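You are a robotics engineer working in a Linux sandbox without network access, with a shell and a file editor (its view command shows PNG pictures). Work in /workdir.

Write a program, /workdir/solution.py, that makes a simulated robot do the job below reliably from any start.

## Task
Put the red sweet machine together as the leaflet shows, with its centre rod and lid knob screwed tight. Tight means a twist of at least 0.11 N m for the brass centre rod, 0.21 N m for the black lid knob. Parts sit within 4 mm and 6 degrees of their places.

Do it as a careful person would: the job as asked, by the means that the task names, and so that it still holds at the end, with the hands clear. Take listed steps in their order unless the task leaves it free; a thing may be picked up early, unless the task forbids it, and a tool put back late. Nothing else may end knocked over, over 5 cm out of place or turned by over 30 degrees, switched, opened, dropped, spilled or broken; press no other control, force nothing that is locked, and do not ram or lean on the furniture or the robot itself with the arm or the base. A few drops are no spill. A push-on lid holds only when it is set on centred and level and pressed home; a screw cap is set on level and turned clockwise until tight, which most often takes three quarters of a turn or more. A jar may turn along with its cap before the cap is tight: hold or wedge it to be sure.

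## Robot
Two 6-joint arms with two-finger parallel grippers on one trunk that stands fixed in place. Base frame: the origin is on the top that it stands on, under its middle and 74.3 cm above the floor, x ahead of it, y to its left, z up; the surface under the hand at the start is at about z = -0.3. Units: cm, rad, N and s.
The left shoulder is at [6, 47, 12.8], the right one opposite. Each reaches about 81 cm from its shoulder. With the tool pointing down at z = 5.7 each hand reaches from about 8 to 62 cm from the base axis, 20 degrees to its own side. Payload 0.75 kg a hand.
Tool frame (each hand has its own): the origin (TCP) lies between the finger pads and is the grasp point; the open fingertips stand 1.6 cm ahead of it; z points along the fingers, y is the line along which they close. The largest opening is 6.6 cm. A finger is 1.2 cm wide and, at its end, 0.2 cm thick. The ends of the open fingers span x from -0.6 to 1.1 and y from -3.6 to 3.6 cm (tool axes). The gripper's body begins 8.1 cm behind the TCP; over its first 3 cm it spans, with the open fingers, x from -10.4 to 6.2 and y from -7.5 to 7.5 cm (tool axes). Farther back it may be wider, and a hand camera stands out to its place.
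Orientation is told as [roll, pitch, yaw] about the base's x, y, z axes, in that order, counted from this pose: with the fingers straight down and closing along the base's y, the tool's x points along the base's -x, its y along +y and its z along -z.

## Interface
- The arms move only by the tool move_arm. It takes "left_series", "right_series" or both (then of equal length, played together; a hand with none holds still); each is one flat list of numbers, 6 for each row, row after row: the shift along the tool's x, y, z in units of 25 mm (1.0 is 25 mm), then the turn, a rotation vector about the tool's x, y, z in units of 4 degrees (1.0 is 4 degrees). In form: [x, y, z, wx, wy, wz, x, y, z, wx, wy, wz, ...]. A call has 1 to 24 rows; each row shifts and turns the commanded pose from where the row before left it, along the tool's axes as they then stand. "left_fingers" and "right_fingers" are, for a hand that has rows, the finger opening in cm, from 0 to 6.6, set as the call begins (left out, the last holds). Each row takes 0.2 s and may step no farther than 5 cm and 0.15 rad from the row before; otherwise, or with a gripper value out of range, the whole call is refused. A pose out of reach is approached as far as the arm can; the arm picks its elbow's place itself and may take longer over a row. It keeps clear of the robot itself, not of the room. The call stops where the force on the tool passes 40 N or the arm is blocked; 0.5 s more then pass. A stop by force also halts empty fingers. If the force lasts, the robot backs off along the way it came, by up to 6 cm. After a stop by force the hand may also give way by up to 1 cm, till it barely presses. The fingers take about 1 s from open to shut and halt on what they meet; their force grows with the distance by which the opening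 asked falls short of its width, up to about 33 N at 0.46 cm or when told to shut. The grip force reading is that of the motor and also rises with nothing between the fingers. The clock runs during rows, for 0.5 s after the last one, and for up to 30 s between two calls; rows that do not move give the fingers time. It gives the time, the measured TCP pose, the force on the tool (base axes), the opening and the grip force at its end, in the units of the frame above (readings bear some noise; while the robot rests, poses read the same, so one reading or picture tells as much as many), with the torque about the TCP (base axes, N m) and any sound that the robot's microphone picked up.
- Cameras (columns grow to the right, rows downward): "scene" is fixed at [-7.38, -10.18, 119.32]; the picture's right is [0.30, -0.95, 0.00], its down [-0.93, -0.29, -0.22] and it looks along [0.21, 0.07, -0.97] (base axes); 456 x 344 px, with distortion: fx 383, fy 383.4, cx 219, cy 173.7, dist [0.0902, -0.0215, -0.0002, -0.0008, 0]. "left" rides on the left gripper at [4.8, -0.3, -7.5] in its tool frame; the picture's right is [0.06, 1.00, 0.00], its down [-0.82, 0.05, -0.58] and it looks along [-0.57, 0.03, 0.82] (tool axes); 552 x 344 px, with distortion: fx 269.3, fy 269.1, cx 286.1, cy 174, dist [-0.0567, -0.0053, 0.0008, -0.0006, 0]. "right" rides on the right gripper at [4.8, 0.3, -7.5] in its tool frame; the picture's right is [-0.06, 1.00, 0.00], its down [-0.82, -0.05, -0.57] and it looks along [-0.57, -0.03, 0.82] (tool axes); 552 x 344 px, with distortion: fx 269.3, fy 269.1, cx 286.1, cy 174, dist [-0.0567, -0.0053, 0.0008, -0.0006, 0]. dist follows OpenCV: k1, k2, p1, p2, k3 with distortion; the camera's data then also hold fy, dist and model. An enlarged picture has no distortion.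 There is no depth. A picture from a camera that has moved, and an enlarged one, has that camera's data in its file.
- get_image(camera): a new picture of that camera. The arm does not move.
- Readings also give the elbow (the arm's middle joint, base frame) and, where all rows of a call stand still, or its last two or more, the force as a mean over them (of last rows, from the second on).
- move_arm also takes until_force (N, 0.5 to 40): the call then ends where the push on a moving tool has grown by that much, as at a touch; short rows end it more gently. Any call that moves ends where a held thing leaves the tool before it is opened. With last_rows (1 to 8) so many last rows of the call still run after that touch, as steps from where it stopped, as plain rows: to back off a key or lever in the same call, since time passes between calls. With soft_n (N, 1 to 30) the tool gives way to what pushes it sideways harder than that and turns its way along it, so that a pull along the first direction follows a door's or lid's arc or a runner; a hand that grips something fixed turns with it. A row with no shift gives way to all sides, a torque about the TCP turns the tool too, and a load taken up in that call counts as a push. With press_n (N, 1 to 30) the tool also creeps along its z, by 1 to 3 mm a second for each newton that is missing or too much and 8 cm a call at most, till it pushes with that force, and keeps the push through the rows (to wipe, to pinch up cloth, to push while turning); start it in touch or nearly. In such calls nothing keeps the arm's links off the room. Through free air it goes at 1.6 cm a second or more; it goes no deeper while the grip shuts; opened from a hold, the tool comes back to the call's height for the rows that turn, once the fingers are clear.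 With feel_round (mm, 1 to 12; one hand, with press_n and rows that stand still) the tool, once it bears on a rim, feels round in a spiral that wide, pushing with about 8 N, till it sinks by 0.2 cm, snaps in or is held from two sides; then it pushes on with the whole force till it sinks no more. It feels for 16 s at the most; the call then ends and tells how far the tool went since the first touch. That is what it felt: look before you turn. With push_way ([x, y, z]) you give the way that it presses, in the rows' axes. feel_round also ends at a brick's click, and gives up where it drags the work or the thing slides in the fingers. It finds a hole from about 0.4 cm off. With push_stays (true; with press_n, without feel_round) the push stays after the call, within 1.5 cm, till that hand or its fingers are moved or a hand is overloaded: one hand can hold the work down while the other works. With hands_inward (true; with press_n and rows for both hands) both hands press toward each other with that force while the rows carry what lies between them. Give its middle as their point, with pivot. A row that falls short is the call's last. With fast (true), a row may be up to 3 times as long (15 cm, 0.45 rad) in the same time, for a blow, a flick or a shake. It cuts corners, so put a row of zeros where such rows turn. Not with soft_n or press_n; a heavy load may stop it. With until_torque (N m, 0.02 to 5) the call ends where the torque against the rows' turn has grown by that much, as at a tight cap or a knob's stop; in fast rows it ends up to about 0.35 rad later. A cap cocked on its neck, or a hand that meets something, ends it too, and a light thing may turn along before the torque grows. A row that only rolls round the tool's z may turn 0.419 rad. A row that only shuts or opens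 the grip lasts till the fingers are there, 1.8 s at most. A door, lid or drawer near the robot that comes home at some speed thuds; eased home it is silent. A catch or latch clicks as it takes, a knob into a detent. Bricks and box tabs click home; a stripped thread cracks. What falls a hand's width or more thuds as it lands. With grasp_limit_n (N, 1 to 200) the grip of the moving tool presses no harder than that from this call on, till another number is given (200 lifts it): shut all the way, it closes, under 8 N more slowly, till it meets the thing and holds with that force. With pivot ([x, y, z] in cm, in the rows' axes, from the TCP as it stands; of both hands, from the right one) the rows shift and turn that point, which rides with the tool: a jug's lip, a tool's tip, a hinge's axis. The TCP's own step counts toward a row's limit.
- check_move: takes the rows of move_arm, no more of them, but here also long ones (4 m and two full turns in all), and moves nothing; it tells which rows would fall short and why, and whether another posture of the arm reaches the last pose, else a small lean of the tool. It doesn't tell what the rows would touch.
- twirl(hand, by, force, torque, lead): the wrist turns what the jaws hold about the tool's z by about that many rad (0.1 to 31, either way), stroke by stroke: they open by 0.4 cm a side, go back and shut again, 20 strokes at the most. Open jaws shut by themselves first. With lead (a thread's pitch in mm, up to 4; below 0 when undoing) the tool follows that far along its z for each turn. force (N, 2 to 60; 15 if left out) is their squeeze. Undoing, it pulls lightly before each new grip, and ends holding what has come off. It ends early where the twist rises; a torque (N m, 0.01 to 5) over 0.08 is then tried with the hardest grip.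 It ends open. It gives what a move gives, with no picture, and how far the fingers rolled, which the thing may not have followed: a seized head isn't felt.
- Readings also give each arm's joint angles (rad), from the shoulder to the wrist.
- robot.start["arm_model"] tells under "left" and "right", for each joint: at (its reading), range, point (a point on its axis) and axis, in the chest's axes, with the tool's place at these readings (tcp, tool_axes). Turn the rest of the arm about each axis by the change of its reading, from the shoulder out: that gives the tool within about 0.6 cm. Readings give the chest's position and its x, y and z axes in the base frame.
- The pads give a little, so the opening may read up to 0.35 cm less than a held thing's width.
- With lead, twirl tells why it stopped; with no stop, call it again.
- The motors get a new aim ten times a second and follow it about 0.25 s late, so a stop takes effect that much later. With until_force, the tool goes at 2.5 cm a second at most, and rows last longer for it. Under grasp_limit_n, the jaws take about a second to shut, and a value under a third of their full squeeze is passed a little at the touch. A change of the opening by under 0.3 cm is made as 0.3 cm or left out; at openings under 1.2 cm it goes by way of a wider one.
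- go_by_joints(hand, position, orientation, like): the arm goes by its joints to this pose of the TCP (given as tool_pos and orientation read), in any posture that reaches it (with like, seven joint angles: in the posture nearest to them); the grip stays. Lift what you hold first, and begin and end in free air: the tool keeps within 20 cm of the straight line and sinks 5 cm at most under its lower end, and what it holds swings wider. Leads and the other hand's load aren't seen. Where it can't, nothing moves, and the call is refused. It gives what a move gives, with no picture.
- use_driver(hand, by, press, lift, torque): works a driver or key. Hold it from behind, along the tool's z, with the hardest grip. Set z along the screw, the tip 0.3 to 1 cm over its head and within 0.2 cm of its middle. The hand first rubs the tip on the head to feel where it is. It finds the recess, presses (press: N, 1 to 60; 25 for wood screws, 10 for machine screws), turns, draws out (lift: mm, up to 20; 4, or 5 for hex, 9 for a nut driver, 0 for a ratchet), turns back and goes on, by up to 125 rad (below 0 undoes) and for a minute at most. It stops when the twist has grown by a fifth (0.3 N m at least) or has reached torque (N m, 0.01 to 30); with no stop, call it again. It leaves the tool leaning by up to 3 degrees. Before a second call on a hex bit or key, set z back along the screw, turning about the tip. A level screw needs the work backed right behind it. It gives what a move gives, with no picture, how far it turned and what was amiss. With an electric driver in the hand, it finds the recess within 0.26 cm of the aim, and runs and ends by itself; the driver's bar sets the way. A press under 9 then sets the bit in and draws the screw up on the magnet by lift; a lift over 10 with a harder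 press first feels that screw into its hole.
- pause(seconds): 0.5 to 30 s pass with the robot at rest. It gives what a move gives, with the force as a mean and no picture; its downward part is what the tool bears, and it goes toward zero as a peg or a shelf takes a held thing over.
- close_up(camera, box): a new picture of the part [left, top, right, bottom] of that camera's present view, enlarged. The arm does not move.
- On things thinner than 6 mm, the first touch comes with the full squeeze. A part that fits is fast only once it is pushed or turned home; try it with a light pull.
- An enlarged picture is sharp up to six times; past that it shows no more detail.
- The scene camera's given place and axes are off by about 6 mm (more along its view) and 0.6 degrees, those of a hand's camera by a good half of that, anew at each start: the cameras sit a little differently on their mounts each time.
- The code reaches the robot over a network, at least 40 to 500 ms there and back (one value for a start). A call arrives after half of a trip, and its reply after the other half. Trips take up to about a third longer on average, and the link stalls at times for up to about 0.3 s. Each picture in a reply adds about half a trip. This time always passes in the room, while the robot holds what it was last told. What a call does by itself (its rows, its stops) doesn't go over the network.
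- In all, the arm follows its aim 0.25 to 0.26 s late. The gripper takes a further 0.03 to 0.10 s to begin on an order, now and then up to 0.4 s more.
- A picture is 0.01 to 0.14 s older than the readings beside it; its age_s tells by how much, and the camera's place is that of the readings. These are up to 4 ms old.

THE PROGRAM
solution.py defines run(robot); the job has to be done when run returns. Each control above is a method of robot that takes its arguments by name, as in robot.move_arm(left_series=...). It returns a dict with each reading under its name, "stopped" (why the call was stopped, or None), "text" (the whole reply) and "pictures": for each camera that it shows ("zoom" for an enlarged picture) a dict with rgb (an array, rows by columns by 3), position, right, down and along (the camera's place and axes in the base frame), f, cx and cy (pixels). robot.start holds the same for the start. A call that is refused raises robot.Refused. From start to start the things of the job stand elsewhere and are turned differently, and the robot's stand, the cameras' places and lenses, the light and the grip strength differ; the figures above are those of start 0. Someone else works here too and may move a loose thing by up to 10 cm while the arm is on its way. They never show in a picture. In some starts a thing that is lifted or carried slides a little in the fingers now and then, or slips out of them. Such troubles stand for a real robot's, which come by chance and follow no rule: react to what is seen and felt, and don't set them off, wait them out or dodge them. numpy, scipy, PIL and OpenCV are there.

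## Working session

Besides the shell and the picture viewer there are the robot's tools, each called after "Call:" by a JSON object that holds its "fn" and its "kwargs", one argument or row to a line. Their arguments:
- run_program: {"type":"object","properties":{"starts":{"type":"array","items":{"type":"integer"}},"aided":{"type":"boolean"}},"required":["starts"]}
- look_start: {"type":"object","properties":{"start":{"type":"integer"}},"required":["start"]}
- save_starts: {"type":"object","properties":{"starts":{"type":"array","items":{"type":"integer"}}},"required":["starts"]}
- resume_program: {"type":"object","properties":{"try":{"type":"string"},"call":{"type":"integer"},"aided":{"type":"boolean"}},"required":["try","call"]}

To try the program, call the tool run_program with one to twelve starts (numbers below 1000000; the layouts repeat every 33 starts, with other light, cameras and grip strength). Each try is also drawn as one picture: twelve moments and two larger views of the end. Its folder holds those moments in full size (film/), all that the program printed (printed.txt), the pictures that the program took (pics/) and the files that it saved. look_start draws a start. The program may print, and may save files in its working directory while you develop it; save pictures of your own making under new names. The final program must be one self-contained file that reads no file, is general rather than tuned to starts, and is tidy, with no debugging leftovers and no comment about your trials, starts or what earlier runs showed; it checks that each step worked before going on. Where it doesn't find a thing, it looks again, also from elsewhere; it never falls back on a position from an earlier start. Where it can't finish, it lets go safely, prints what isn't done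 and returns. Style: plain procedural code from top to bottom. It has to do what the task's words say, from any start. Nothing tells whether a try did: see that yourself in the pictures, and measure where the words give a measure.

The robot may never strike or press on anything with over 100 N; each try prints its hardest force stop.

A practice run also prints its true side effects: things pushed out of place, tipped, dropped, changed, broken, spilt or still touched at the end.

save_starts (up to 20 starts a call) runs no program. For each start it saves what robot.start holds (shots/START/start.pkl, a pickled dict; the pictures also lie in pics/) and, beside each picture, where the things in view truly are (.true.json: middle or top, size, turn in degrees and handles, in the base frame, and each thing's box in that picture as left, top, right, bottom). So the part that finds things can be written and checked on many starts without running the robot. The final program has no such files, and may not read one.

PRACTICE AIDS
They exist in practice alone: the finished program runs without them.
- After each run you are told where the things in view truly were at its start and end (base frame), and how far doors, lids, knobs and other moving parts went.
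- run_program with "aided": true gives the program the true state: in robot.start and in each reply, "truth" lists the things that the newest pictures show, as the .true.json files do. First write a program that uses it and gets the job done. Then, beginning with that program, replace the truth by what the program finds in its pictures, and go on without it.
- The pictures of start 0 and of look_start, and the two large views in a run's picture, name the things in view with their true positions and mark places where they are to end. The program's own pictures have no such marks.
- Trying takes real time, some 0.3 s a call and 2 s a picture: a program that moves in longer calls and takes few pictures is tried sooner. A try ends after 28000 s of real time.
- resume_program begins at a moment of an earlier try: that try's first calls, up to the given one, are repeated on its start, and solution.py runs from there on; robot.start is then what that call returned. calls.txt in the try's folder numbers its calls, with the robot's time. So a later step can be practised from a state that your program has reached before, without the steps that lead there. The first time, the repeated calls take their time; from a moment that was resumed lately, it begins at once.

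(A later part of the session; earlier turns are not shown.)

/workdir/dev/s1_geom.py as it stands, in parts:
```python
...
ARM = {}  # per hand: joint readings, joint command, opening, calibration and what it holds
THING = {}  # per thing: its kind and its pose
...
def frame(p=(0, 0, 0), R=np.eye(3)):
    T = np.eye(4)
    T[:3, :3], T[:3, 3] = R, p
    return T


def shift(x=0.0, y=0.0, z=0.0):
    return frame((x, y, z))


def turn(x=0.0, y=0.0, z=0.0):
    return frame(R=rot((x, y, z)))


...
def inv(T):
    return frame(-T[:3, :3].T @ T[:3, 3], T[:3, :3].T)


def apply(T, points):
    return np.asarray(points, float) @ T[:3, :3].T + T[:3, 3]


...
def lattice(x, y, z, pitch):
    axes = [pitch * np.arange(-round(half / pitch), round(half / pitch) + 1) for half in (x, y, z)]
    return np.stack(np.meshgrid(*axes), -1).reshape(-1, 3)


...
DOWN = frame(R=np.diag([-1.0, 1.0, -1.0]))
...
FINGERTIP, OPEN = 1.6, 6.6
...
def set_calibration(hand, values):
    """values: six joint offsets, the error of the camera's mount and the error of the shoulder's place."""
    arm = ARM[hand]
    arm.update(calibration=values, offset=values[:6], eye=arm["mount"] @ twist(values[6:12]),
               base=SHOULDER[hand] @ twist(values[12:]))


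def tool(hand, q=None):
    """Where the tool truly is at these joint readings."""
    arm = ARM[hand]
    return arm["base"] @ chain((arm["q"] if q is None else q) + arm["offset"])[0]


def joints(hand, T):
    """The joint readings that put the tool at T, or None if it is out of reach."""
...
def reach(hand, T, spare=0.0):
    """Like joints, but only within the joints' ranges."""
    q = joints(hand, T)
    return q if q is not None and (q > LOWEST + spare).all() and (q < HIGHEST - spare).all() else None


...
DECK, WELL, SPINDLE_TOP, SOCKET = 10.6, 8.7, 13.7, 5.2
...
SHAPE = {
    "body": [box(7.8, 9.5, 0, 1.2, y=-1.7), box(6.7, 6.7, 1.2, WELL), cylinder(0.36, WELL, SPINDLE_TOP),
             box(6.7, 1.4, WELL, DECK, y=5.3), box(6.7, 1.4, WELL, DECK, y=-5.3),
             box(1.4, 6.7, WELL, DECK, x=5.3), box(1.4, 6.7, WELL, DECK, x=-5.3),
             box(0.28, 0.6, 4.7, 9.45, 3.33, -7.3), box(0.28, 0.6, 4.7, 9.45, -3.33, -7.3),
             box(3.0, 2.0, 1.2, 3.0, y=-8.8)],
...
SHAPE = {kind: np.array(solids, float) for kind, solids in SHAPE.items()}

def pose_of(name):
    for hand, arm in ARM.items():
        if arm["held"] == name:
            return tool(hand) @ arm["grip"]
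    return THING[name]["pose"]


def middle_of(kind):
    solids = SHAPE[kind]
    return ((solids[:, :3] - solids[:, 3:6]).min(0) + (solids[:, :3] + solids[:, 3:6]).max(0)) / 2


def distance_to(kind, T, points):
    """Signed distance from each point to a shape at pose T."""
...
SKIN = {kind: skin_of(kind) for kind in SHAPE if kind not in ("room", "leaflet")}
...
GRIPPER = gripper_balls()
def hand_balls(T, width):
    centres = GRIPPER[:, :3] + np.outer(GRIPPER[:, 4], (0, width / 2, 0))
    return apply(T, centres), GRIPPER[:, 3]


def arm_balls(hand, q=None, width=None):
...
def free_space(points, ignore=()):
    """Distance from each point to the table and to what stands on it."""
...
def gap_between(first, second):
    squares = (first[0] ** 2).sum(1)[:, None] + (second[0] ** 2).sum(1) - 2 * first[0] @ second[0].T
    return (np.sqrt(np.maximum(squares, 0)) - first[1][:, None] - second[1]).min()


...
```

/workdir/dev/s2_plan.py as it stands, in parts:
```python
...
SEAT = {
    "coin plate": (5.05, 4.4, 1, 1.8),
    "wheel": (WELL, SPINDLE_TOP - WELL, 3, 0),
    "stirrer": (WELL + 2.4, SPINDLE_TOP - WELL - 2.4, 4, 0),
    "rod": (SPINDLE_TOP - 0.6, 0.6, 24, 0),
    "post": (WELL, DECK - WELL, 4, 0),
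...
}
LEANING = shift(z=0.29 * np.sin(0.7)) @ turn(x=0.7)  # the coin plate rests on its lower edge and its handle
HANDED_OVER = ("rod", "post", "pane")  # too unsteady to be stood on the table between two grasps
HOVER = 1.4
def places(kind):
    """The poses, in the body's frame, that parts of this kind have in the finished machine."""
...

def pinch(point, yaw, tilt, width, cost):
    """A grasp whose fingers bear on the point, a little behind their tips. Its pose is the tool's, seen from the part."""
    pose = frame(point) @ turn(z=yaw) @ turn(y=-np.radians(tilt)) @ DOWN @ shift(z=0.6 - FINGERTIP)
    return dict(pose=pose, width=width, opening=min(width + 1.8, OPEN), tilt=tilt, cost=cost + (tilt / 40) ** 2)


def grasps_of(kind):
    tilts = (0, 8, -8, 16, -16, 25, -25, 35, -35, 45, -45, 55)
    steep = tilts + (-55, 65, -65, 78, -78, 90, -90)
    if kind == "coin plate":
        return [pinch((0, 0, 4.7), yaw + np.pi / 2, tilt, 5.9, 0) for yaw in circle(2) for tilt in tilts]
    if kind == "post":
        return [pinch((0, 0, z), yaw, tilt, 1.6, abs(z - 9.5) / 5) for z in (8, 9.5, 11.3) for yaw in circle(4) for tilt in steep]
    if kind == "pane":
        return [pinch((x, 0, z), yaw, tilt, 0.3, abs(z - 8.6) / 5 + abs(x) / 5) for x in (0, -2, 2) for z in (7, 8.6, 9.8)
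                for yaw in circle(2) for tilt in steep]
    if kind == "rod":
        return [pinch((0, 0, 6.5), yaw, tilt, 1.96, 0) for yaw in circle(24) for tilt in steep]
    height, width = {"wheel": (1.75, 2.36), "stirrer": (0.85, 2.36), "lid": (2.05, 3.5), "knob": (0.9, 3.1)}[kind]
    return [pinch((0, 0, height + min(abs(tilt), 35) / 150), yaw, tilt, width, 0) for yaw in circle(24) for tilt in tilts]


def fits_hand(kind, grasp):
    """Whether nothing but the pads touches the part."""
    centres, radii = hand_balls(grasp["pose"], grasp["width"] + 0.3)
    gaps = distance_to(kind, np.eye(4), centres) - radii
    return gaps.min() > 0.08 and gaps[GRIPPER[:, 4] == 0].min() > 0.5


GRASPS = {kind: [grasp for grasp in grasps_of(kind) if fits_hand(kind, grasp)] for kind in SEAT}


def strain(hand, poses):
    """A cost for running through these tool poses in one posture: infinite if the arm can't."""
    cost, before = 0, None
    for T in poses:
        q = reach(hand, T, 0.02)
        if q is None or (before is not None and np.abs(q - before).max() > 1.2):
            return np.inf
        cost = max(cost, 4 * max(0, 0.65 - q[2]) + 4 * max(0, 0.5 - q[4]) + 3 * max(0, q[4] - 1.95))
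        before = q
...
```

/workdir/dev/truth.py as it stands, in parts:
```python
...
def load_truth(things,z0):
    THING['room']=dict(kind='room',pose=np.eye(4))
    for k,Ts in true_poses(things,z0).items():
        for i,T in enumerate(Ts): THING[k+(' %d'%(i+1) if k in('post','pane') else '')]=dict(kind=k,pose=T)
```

```bash
cd /workdir/dev && python3 - <<'E'
s=open('s2_plan.py').read()
head=s[:s.index('def pinch(')]
tail='''def pinch(point, yaw, tilt, width, cost):
    """A grasp whose fingers bear on the point, a little behind their tips. Its pose is the tool's, seen from the part."""
    pose = frame(point) @ turn(z=yaw) @ turn(y=-np.radians(tilt)) @ DOWN @ shift(z=0.6 - FINGERTIP)
    return dict(pose=pose, width=width, opening=min(width + 1.8, OPEN), tilt=tilt, cost=cost + (tilt / 40) ** 2)


def pinches(kind):
    tilts = (0, 8, -8, 16, -16, 25, -25, 35, -35, 45, -45, 55)
    steep = tilts + (-55, 65, -65, 78, -78, 90, -90)
    if kind == "coin plate":
        return [pinch((0, 0, 4.7), yaw + np.pi / 2, tilt, 5.9, 0) for yaw in circle(2) for tilt in tilts]
    if kind == "post":
        return [pinch((0, 0, z), yaw, tilt, 1.6, abs(z - 9.5) / 5) for z in (8, 9.5, 11.3) for yaw in circle(4) for tilt in steep]
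    if kind == "pane":
        return [pinch((x, 0, z), yaw, tilt, 0.3, abs(z - 8.6) / 5 + abs(x) / 5) for x in (0, -2, 2) for z in (7, 8.6, 9.8)
                for yaw in circle(2) for tilt in steep]
    if kind == "rod":
        return [pinch((0, 0, 6.5), yaw, tilt, 1.96, 0) for yaw in circle(24) for tilt in steep]
    holds = {"wheel": [(1.75, 2.36, 0)], "stirrer": [(0.85, 2.36, 0), (1.25, 2.36, 1)], "lid": [(2.05, 3.5, 0)], "knob": [(0.9, 3.1, 0)]}
    return [pinch((0, 0, height + min(abs(tilt), 35) / 150), yaw, tilt, width, cost)
            for height, width, cost in holds[kind] for yaw in circle(24) for tilt in tilts]


def fits_hand(kind, grasp):
    """Whether nothing but the pads touches the part."""
    centres, radii = hand_balls(grasp["pose"], grasp["width"] + 0.3)
    gaps = distance_to(kind, np.eye(4), centres) - radii
    return gaps.min() > 0.08 and gaps[GRIPPER[:, 4] == 0].min() > 0.5


def back_off(kind, pose):
    """How far the tool draws back along its axis till the fingertips are well clear of the part."""
    points = apply(inv(pose), SKIN[kind])
    return FINGERTIP + 2.0 - points[np.abs(points[:, 0]) < 2.2, 2].min(initial=FINGERTIP)


GRASPS = {kind: [dict(grasp, away=back_off(kind, grasp["pose"])) for grasp in pinches(kind) if fits_hand(kind, grasp)]
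          for kind in SEAT}


# ---------------------------------------------------------------- choosing hands and grasps

def cheapest(options, extra_cost, leeway=0.15):
    """Within leeway, the option with the least sum of its own cost (its first item) and a slow, non-negative extra cost."""
    best, least = None, np.inf
    for option in sorted(options, key=lambda option: option[0]):
        if option[0] >= least - leeway:
            break
        cost = option[0] + extra_cost(*option[1:])
        if cost < least:
            best, least = (cost,) + tuple(option[1:]), cost
    return best


def cost_of(option):
    return option[0] if option else np.inf


def strain(hand, poses):
    """A cost for running through these tool poses in one posture: infinite if the arm can't."""
    cost, before = 0, None
    for T in poses:
        q = reach(hand, T, 0.02)
        if q is None or q[2] < 0.46 or (before is not None and np.abs(q - before).max() > 1.2):
            return np.inf
        cost = max(cost, 4 * max(0, 0.7 - q[2]) + 4 * max(0, 0.5 - q[4]) + 3 * max(0, q[4] - 1.95))
        before = q
    return cost


def squeeze(hand, poses, width, name, least=0.25):
    """A cost for the lack of room around the hand at these tool poses: infinite if it would touch."""
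    gap = np.inf
    for T in poses:
        centres, radii = arm_balls(hand, joints(hand, T), width)
        gaps = free_space(centres, (name,)) - radii
        gaps += np.where(radii < 0.3, 0.6 * (gaps >= centres[:, 2] - radii), -0.3 * (radii > 1.3))
        if gaps.min() < least or (centres[:, 2] - radii).min() < 0.1:
            return np.inf
        gap = min(gap, gaps.min())
    return 2 * max(0, 0.8 - gap)


def pick_poses(kind, T, grasp):
    """The tool at the part, half way and all the way back from it, and with the part lifted."""
    at = T @ grasp["pose"]
    lift = {"pane": 4.0, "post": 3.5}.get(kind, 3.0)
    return [at, at @ shift(z=-grasp["away"] / 2), at @ shift(z=-grasp["away"]), shift(z=lift) @ at]


def hover_height(kind):
    foot, entry, _, _ = SEAT[kind]
    return max(entry, DECK - foot) + HOVER


def place_poses(kind, goal, grasp):
    """The tool over the seat, half way down, right down, where it lets go, and drawn back."""
    at = THING["body"]["pose"] @ goal @ grasp["pose"]
    top, short = hover_height(kind), SEAT[kind][3]
    low = shift(z=short) @ at
    return [shift(z=top) @ at, shift(z=(top + short) / 2) @ at, at, low, low @ shift(z=1.2 - grasp["away"])]


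def pick_room(name, T, hand, grasp, least=0.25):
    return squeeze(hand, pick_poses(kind_of(name), T, grasp), grasp["opening"], name, least)


def ways_to_hold(name):
    """(cost, hand, grasp) for the hold that a hand has on the part, or else for each grasp that is within reach."""
    hand, kind = holder(name), kind_of(name)
    if hand:
        return [(0, hand, ARM[hand]["grasp"])]
    ways = [(strain(hand, pick_poses(kind, pose_of(name), grasp)) + grasp["cost"], hand, grasp) for hand in HANDS for grasp in GRASPS[kind]]
    return [way for way in ways if way[0] < np.inf]


def room_to_hold(name, hand, grasp):
    return 0 if holder(name) else pick_room(name, pose_of(name), hand, grasp)


def goals_in_reach(kind, place, hand, grasp):
    """(cost, goal) for each of the alike turns in which this hold can bring the part to its place."""
    goals = [place @ turn(z=angle) for angle in circle(SEAT[kind][2])]
    ways = [(strain(hand, place_poses(kind, goal, grasp)), goal) for goal in goals]
    return [way for way in ways if way[0] < np.inf]


def best_goal(name, place, hand, grasp):
    def room(goal):
        poses = place_poses(kind_of(name), goal, grasp)
        return squeeze(hand, [poses[i] for i in (3, 4, 1, 0)], min(grasp["width"] + 0.8, OPEN), name, 0.1)

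    return cheapest(goals_in_reach(kind_of(name), place, hand, grasp), room)


def ways_to_place(kind, place):
    """(cost, hand, grasp) for each hold with which the place is within reach."""
    ways = [(min(map(cost_of, goals_in_reach(kind, place, hand, grasp)), default=np.inf) + grasp["cost"], hand, grasp)
            for hand in HANDS for grasp in GRASPS[kind]]
    return [way for way in ways if way[0] < np.inf]


def plan_direct(name, place):
    """The best (cost, hand, grasp) that takes the part to its place in one grasp, or None."""
    def extra_cost(hand, grasp):
        cost = cost_of(best_goal(name, place, hand, grasp))
        return cost + room_to_hold(name, hand, grasp) if cost < np.inf else cost

    return cheapest(ways_to_hold(name), extra_cost)


def free_spots(name):
    """Resting poses on clear parts of the table."""
    spots = lattice(18, 36, 0, 6) + (26, 0, 0)
    room = np.min([distance_to(thing["kind"], thing["pose"], spots + (0, 0, 1)) for other, thing in THING.items()
                   if other != name and thing["pose"] is not None], axis=0)
    rest = RESTING[kind_of(name)][0]
    rest = frame(apply(rest, middle_of(kind_of(name))) * (-1, -1, 0)) @ rest
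    size = np.linalg.norm(apply(rest, SKIN[kind_of(name)])[:, :2], axis=1).max()
    return [frame(spot) @ turn(z=yaw) @ rest for spot in spots[np.argsort(-room)][:(room > size + 2).sum()] for yaw in circle(8)]


def meeting_poses():
    """Poses in the air, beside the machine, at which a part may change hands."""
    body = THING["body"]["pose"][:3, 3]
    return [frame(spot) @ turn(z=yaw) @ turn(y=lean) @ shift(z=-8) for lean in (0, -0.6, 0.6)
            for spot in lattice(8, 20, 0, 8) + (27, 0, 27) if np.hypot(*(spot - body)[:2]) > 14 for yaw in circle(12)]


def hands_agree(giving, taking):
    """Whether two hands can hold a part by these grasps, and come and go, without meeting."""
    return all(gap_between(hand_balls(giving["pose"] @ shift(z=-first), giving["opening"]),
                           hand_balls(taking["pose"] @ shift(z=-second), taking["opening"])) > 0.8
               for first, second in ((0, 0), (3, 0), (0, 3)))


def plan_two_grasps(name, place):
    """The best (hand, grasp, pose between, second hand, second grasp) by way of the table or the other hand, or None."""
    kind = kind_of(name)
    in_air = kind in HANDED_OVER
    stops = meeting_poses() if in_air else free_spots(name)
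    firsts, seconds = ways_to_hold(name), ways_to_place(kind, place)
    ways = firsts + seconds

    @cache
    def room_at_end(i):
        return room_to_hold(name, *ways[i][1:]) if i < len(firsts) else cost_of(best_goal(name, place, *ways[i][1:]))

    @cache
    def strains(i):
        return np.array([strain(ways[i][1], pick_poses(kind, stop, ways[i][2])) for stop in stops])

    def room_between(stop, holds):
        cost = sum(pick_room(name, stop, hand, grasp, 2.5 if in_air else 0.6) for _, hand, grasp in holds)
        if in_air and cost < np.inf:
            arms = [arm_balls(hand, joints(hand, stop @ grasp["pose"]), grasp["opening"]) for _, hand, grasp in holds]
            if gap_between(*arms) < 0.7 or free_space(apply(stop, SKIN[kind]), (name,)).min() < 3:
                return np.inf
        return cost

    @cache
    def best_stop(i, j):
        return cheapest([(cost, stop, (ways[i], ways[j])) for cost, stop in zip(strains(i) + strains(j), stops)], room_between, 0.5)

    def extra_cost(i, j):
        if room_at_end(i) == np.inf or room_at_end(j) == np.inf or (in_air and not hands_agree(ways[i][2], ways[j][2])):
            return np.inf
        return room_at_end(i) + room_at_end(j) + cost_of(best_stop(i, j))

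    best = cheapest([(ways[i][0] + ways[j][0], i, j) for i in range(len(firsts)) for j in range(len(firsts), len(ways))
                     if ways[i][1] != ways[j][1] or not in_air], extra_cost, 0.8)
    return best and ways[best[1]][1:] + (best_stop(*best[1:])[1],) + ways[best[2]][1:]


'''
head=head.replace('''LEANING = shift(z=0.29 * np.sin(0.7)) @ turn(x=0.7)  # the coin plate rests on its lower edge and its handle
''','''# How each part may rest on the table. The coin plate leans on its lower edge and its handle.
RESTING = {kind: [np.eye(4)] for kind in SHAPE} | {
    "coin plate": [shift(z=0.29 * np.sin(0.7)) @ turn(x=0.7)],
    "rod": [np.eye(4), shift(z=1.08) @ turn(x=np.pi / 2 + 0.015)],
    "post": [shift(z=0.8) @ turn(x=np.pi / 2)],
    "pane": [shift(z=0.15) @ turn(x=np.pi / 2)],
}
''')
open('s2_plan.py','w').write(head+tail)
g=open('s1_geom.py').read()
g=g.replace('''def pose_of(name):
    for hand, arm in ARM.items():
        if arm["held"] == name:
            return tool(hand) @ arm["grip"]
    return THING[name]["pose"]
''','''def kind_of(name):
    return THING[name]["kind"]


def holder(name):
    return next((hand for hand in HANDS if ARM[hand]["held"] == name), None)


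def pose_of(name):
    hand = holder(name)
    return tool(hand) @ ARM[hand]["grip"] if hand else THING[name]["pose"]


def set_pose(name, T):
    hand = holder(name)
    THING[name]["pose"] = T
    if hand:
        ARM[hand]["grip"] = inv(tool(hand)) @ T
''')
open('s1_geom.py','w').write(g)
E
cat > p1.py <<'E'
import json,time,sys
for f in ('s1_geom','s2_plan','truth'): exec(open(f+'.py').read())
for s in map(int,sys.argv[1:]):
    th=max((json.load(open('../shots/%d/pics/000_%s.true.json'%(s,c)))['things'] for c in ('scene','left','right')),key=len)
    z0=th[0]['foot_top_z'][0]; THING.clear(); load_truth(th,z0); t0=time.time(); o=[]
    for h in HANDS:
        ARM[h]=dict(q=np.array([0,-.5,1.6,0,1.9,0]),width=6.6,held=None,mount=np.eye(4)); c=np.zeros(18); c[14]=-z0; set_calibration(h,c)
    for k in SEAT:
        left=[n for n in THING if THING[n]['kind']==k]; o.append('|'+k[:2]); P=places(k)
        for pl in sorted(P,key=lambda p:-min(map(cost_of,ways_to_place(k,p)),default=9) if len(P)>1 else 0):
            if not left: break
            p,n=min([(plan_direct(n,pl),n) for n in left],key=lambda p:cost_of(p[0]))
            if p: o.append('%s%d'%(p[1][0],p[2]['tilt'])+('(%.1f)'%p[0] if p[0]>2.5 else ''))
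            else:
                t1=time.time(); p=plan_two_grasps(n,pl); o.append('XX'+('%s%d>%s>%s%d[%.0fs]'%(p[0][0],p[1]['tilt'],p[2][:2,3].round(),p[3][0],p[4]['tilt'],time.time()-t1) if p else '!!!!!!'))
            THING[n]['pose']=THING['body']['pose']@pl; left.remove(n)
    print(s,' '.join(o),'%.0fs'%(time.time()-t0),flush=True)
E
(timeout 550 python3 p1.py `seq 0 15` > /tmp/a.txt 2>&1 &) ; timeout 550 python3 p1.py `seq 16 32` >/tmp/b.txt 2>&1; sleep 25; cat /tmp/a.txt /tmp/b.txt
```

```text
0 |co r-16 |wh r0 |st l-8 |ro r-8 |po r8 r0 r0 r0 |pa l35 l35 XXl-35>[21. 20.]>r-25[3s] l25 |li r8 |kn r-8 11s
1 |co l45 |wh l0 |st l0 |ro l16 |po r55 l55(3.0) r-35 XXr-65>[ 19. -13.]>l0[2s] |pa l16 l16 l0 l0 |li r55 |kn l0 10s
2 |co r-16 |wh l0 |st l0 |ro r-16 |po r8 l45 r16 r0 |pa XXl-45>[ 19. -16.]>r-25[2s] l16 l0 l8 |li r25 |kn r16 7s
3 |co r8 |wh r0 |st l-35 |ro |po r0 r0 r0 r0 |pa r25 r-35 r-35 r45 |li r0 |kn r0 8s
4 |co l0 |wh l0 |st l0 |ro r25 |po r16 r-45(2.7) r35 r8 |pa l35 l25 l8 l8 |li r35 |kn l-8 7s
5 |co r-35 |wh l8 |st l0 |ro r0 |po r0 r0 r8 r0 |pa l16 l16 XXl-35>[19. 21.]>r25[2s] l16 |li r8 |kn r0 10s
6 |co l45(3.4) |wh l0 |st l8 |ro r-25 |po r25 l16 l35 r8 |pa l-35 l25 l0 l8 |li r35 |kn l-8 8s
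7 |co r45 |wh r8 |st l16 |ro r0 |po r0 r0 r0 r0 |pa r45 r45 l35 XXl-35>[21. 20.]>r-25[3s] |li r0 |kn r0 11s
8 |co XXr-25>[  6. -20.]>l8[0s] |wh l0 |st l8 |ro l8 |po r-25 r16 XXr-65>[ 19. -13.]>l0[3s] r-45(2.7) |pa l35 l35 l8 l8 |li r35 |kn r35 8s
9 |co l8 |wh l0 |st l0 |ro r8 |po r0 r25 r16 r0 |pa l35 XXl-35>[19. 21.]>r-25[2s] l16 l16 |li r16 |kn r-16 8s
10 |co l8 |wh l0 |st l0 |ro l8 |po r0 r0 r25 r8 |pa XXl-35>[27. -8.]>r25[2s] l8 l8 l0 |li r16 |kn r8 7s
11 |co r-8 |wh l8 |st l0 |ro r16 |po r16 r35 r25 r0 |pa l-55(2.7) l35 l16 l16 |li r25 |kn l-16 7s
12 |co l8 |wh l0 |st l0 |ro l8 |po r-25 l55 r45(3.0) r16 |pa l8 l8 l0 l0 |li r45 |kn r45 4s
13 |co l-45(2.9) |wh l0 |st l16 |ro l16 |po l8 l8 l25 r0 |pa l25 l0 l0 l0 |li r25 |kn l0 9s
14 |co XXr-16>[  6. -20.]>l8[0s] |wh l0 |st l0 |ro r-25 |po r-25 r8 l35 r35 |pa l-45(2.6) l25 l8 l16 |li r-35 |kn l8 6s
15 |co l-35 |wh l0 |st l0 |ro l8 |po r-25 l35 l25 r16 |pa l25 l16 l0 l0 |li r35 |kn l35 8s
16 |co XXr-8>[  6. -20.]>l8[0s] |wh l0 |st |ro l25 |po l16 l16 l35 r16 |pa l-35 l16 l0 l8 |li r45 |kn l35 6s
17 |co XXr45>[  6. -14.]>l8[0s] |wh l0 |st l8 |ro r-16 |po r8 r35 r25 r0 |pa l-55(2.8) l25 l16 l16 |li r25 |kn r-25 6s
18 |co r0 |wh l0 |st r0 |ro r8 |po r8 r0 r0 r25 |pa l0 l16 l16 XXl-35>[19. 21.]>r25[2s] |li r-8 |kn r-8 7s
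19 |co XXr-35>[ 44. -15.]>l8[0s] |wh l0 |st l0 |ro l8 |po l35 r16 r16 r-45(2.7) |pa l0 l0 l0 l0 |li r35 |kn r-35 14s
20 |co r-25 |wh l0 |st l0 |ro r-16 |po r8 r-25 r16 r0 |pa l25 l-55(3.4) l16 l16 |li r16 |kn l16 5s
21 |co r-8 |wh l0 |st l0 |ro r-16 |po r0 r25 r25 r0 |pa l25 l25 |li r25 |kn r-25 4s
22 |co l0 |wh l0 |st l0 |ro r8 |po r8 r25 r0 r0 |pa l-45 l16 l0 l8 |li r8 |kn r8 5s
23 |co r25 |wh l0 |st l0 |ro r-16 |po r8 r25 r25 r0 |pa l-45 l25 l8 l8 |li r16 |kn r16 6s
24 |co r8 |wh l0 |st l-16 |ro r-8 |po r8 r0 r0 r8 |pa l16 l25 l16 XXl-35>[21. 20.]>r-25[3s] |li r0 |kn l-16 8s
25 |co r-8 |wh l0 |st l0 |ro l8 |po r8 r35 r16 r0 |pa l-55(3.3) l16 l8 l8 |li r16 |kn l-8 8s
26 |co l-16 |wh l0 |st l0 |ro l16 |po r8 l25 r25 r0 |pa l35 l25 l8 l8 |li r25 |kn r-25 4s
27 |co r-8 |wh l8 |st l-8 |ro r-16 |po r8 l35 r25 r0 |pa l35 l65(4.7) l25 l25 |li r25 |kn r-25 6s
28 |co XXr-25>[ 44. -21.]>r8[0s] |wh l0 |st r8 |ro r16 |po r8 r35 r-25 r0 |pa l-45 l8 l8 l0 |li r25 |kn r25 5s
29 |co XXr-35>[  6. -20.]>l8[0s] |wh l0 |st l0 |ro l16 |po r16 r8 r-45(2.7) r25 |pa l-45 l25 l8 l8 |li r35 |kn r-35 8s
30 |co r8 |wh l8 |st l8 |ro r16 |po r35 r8 r16 r0 |pa l35 l25 l25 XXl-35>[19. -8.]>r-25[2s] |li r16 |kn r16 8s
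31 |co r-8 |wh l0 |st l0 |ro l8 |po r25 l45 r25 r8 |pa l-35 l8 l0 l0 |li r35 |kn r25 9s
32 |co XXr55>[  8. -27.]>l0[0s] |wh |st l0 |ro l16 |po l8 l25 l25 r8 |pa l16 l8 l0 l0 |li r35 |kn l16 10s
```

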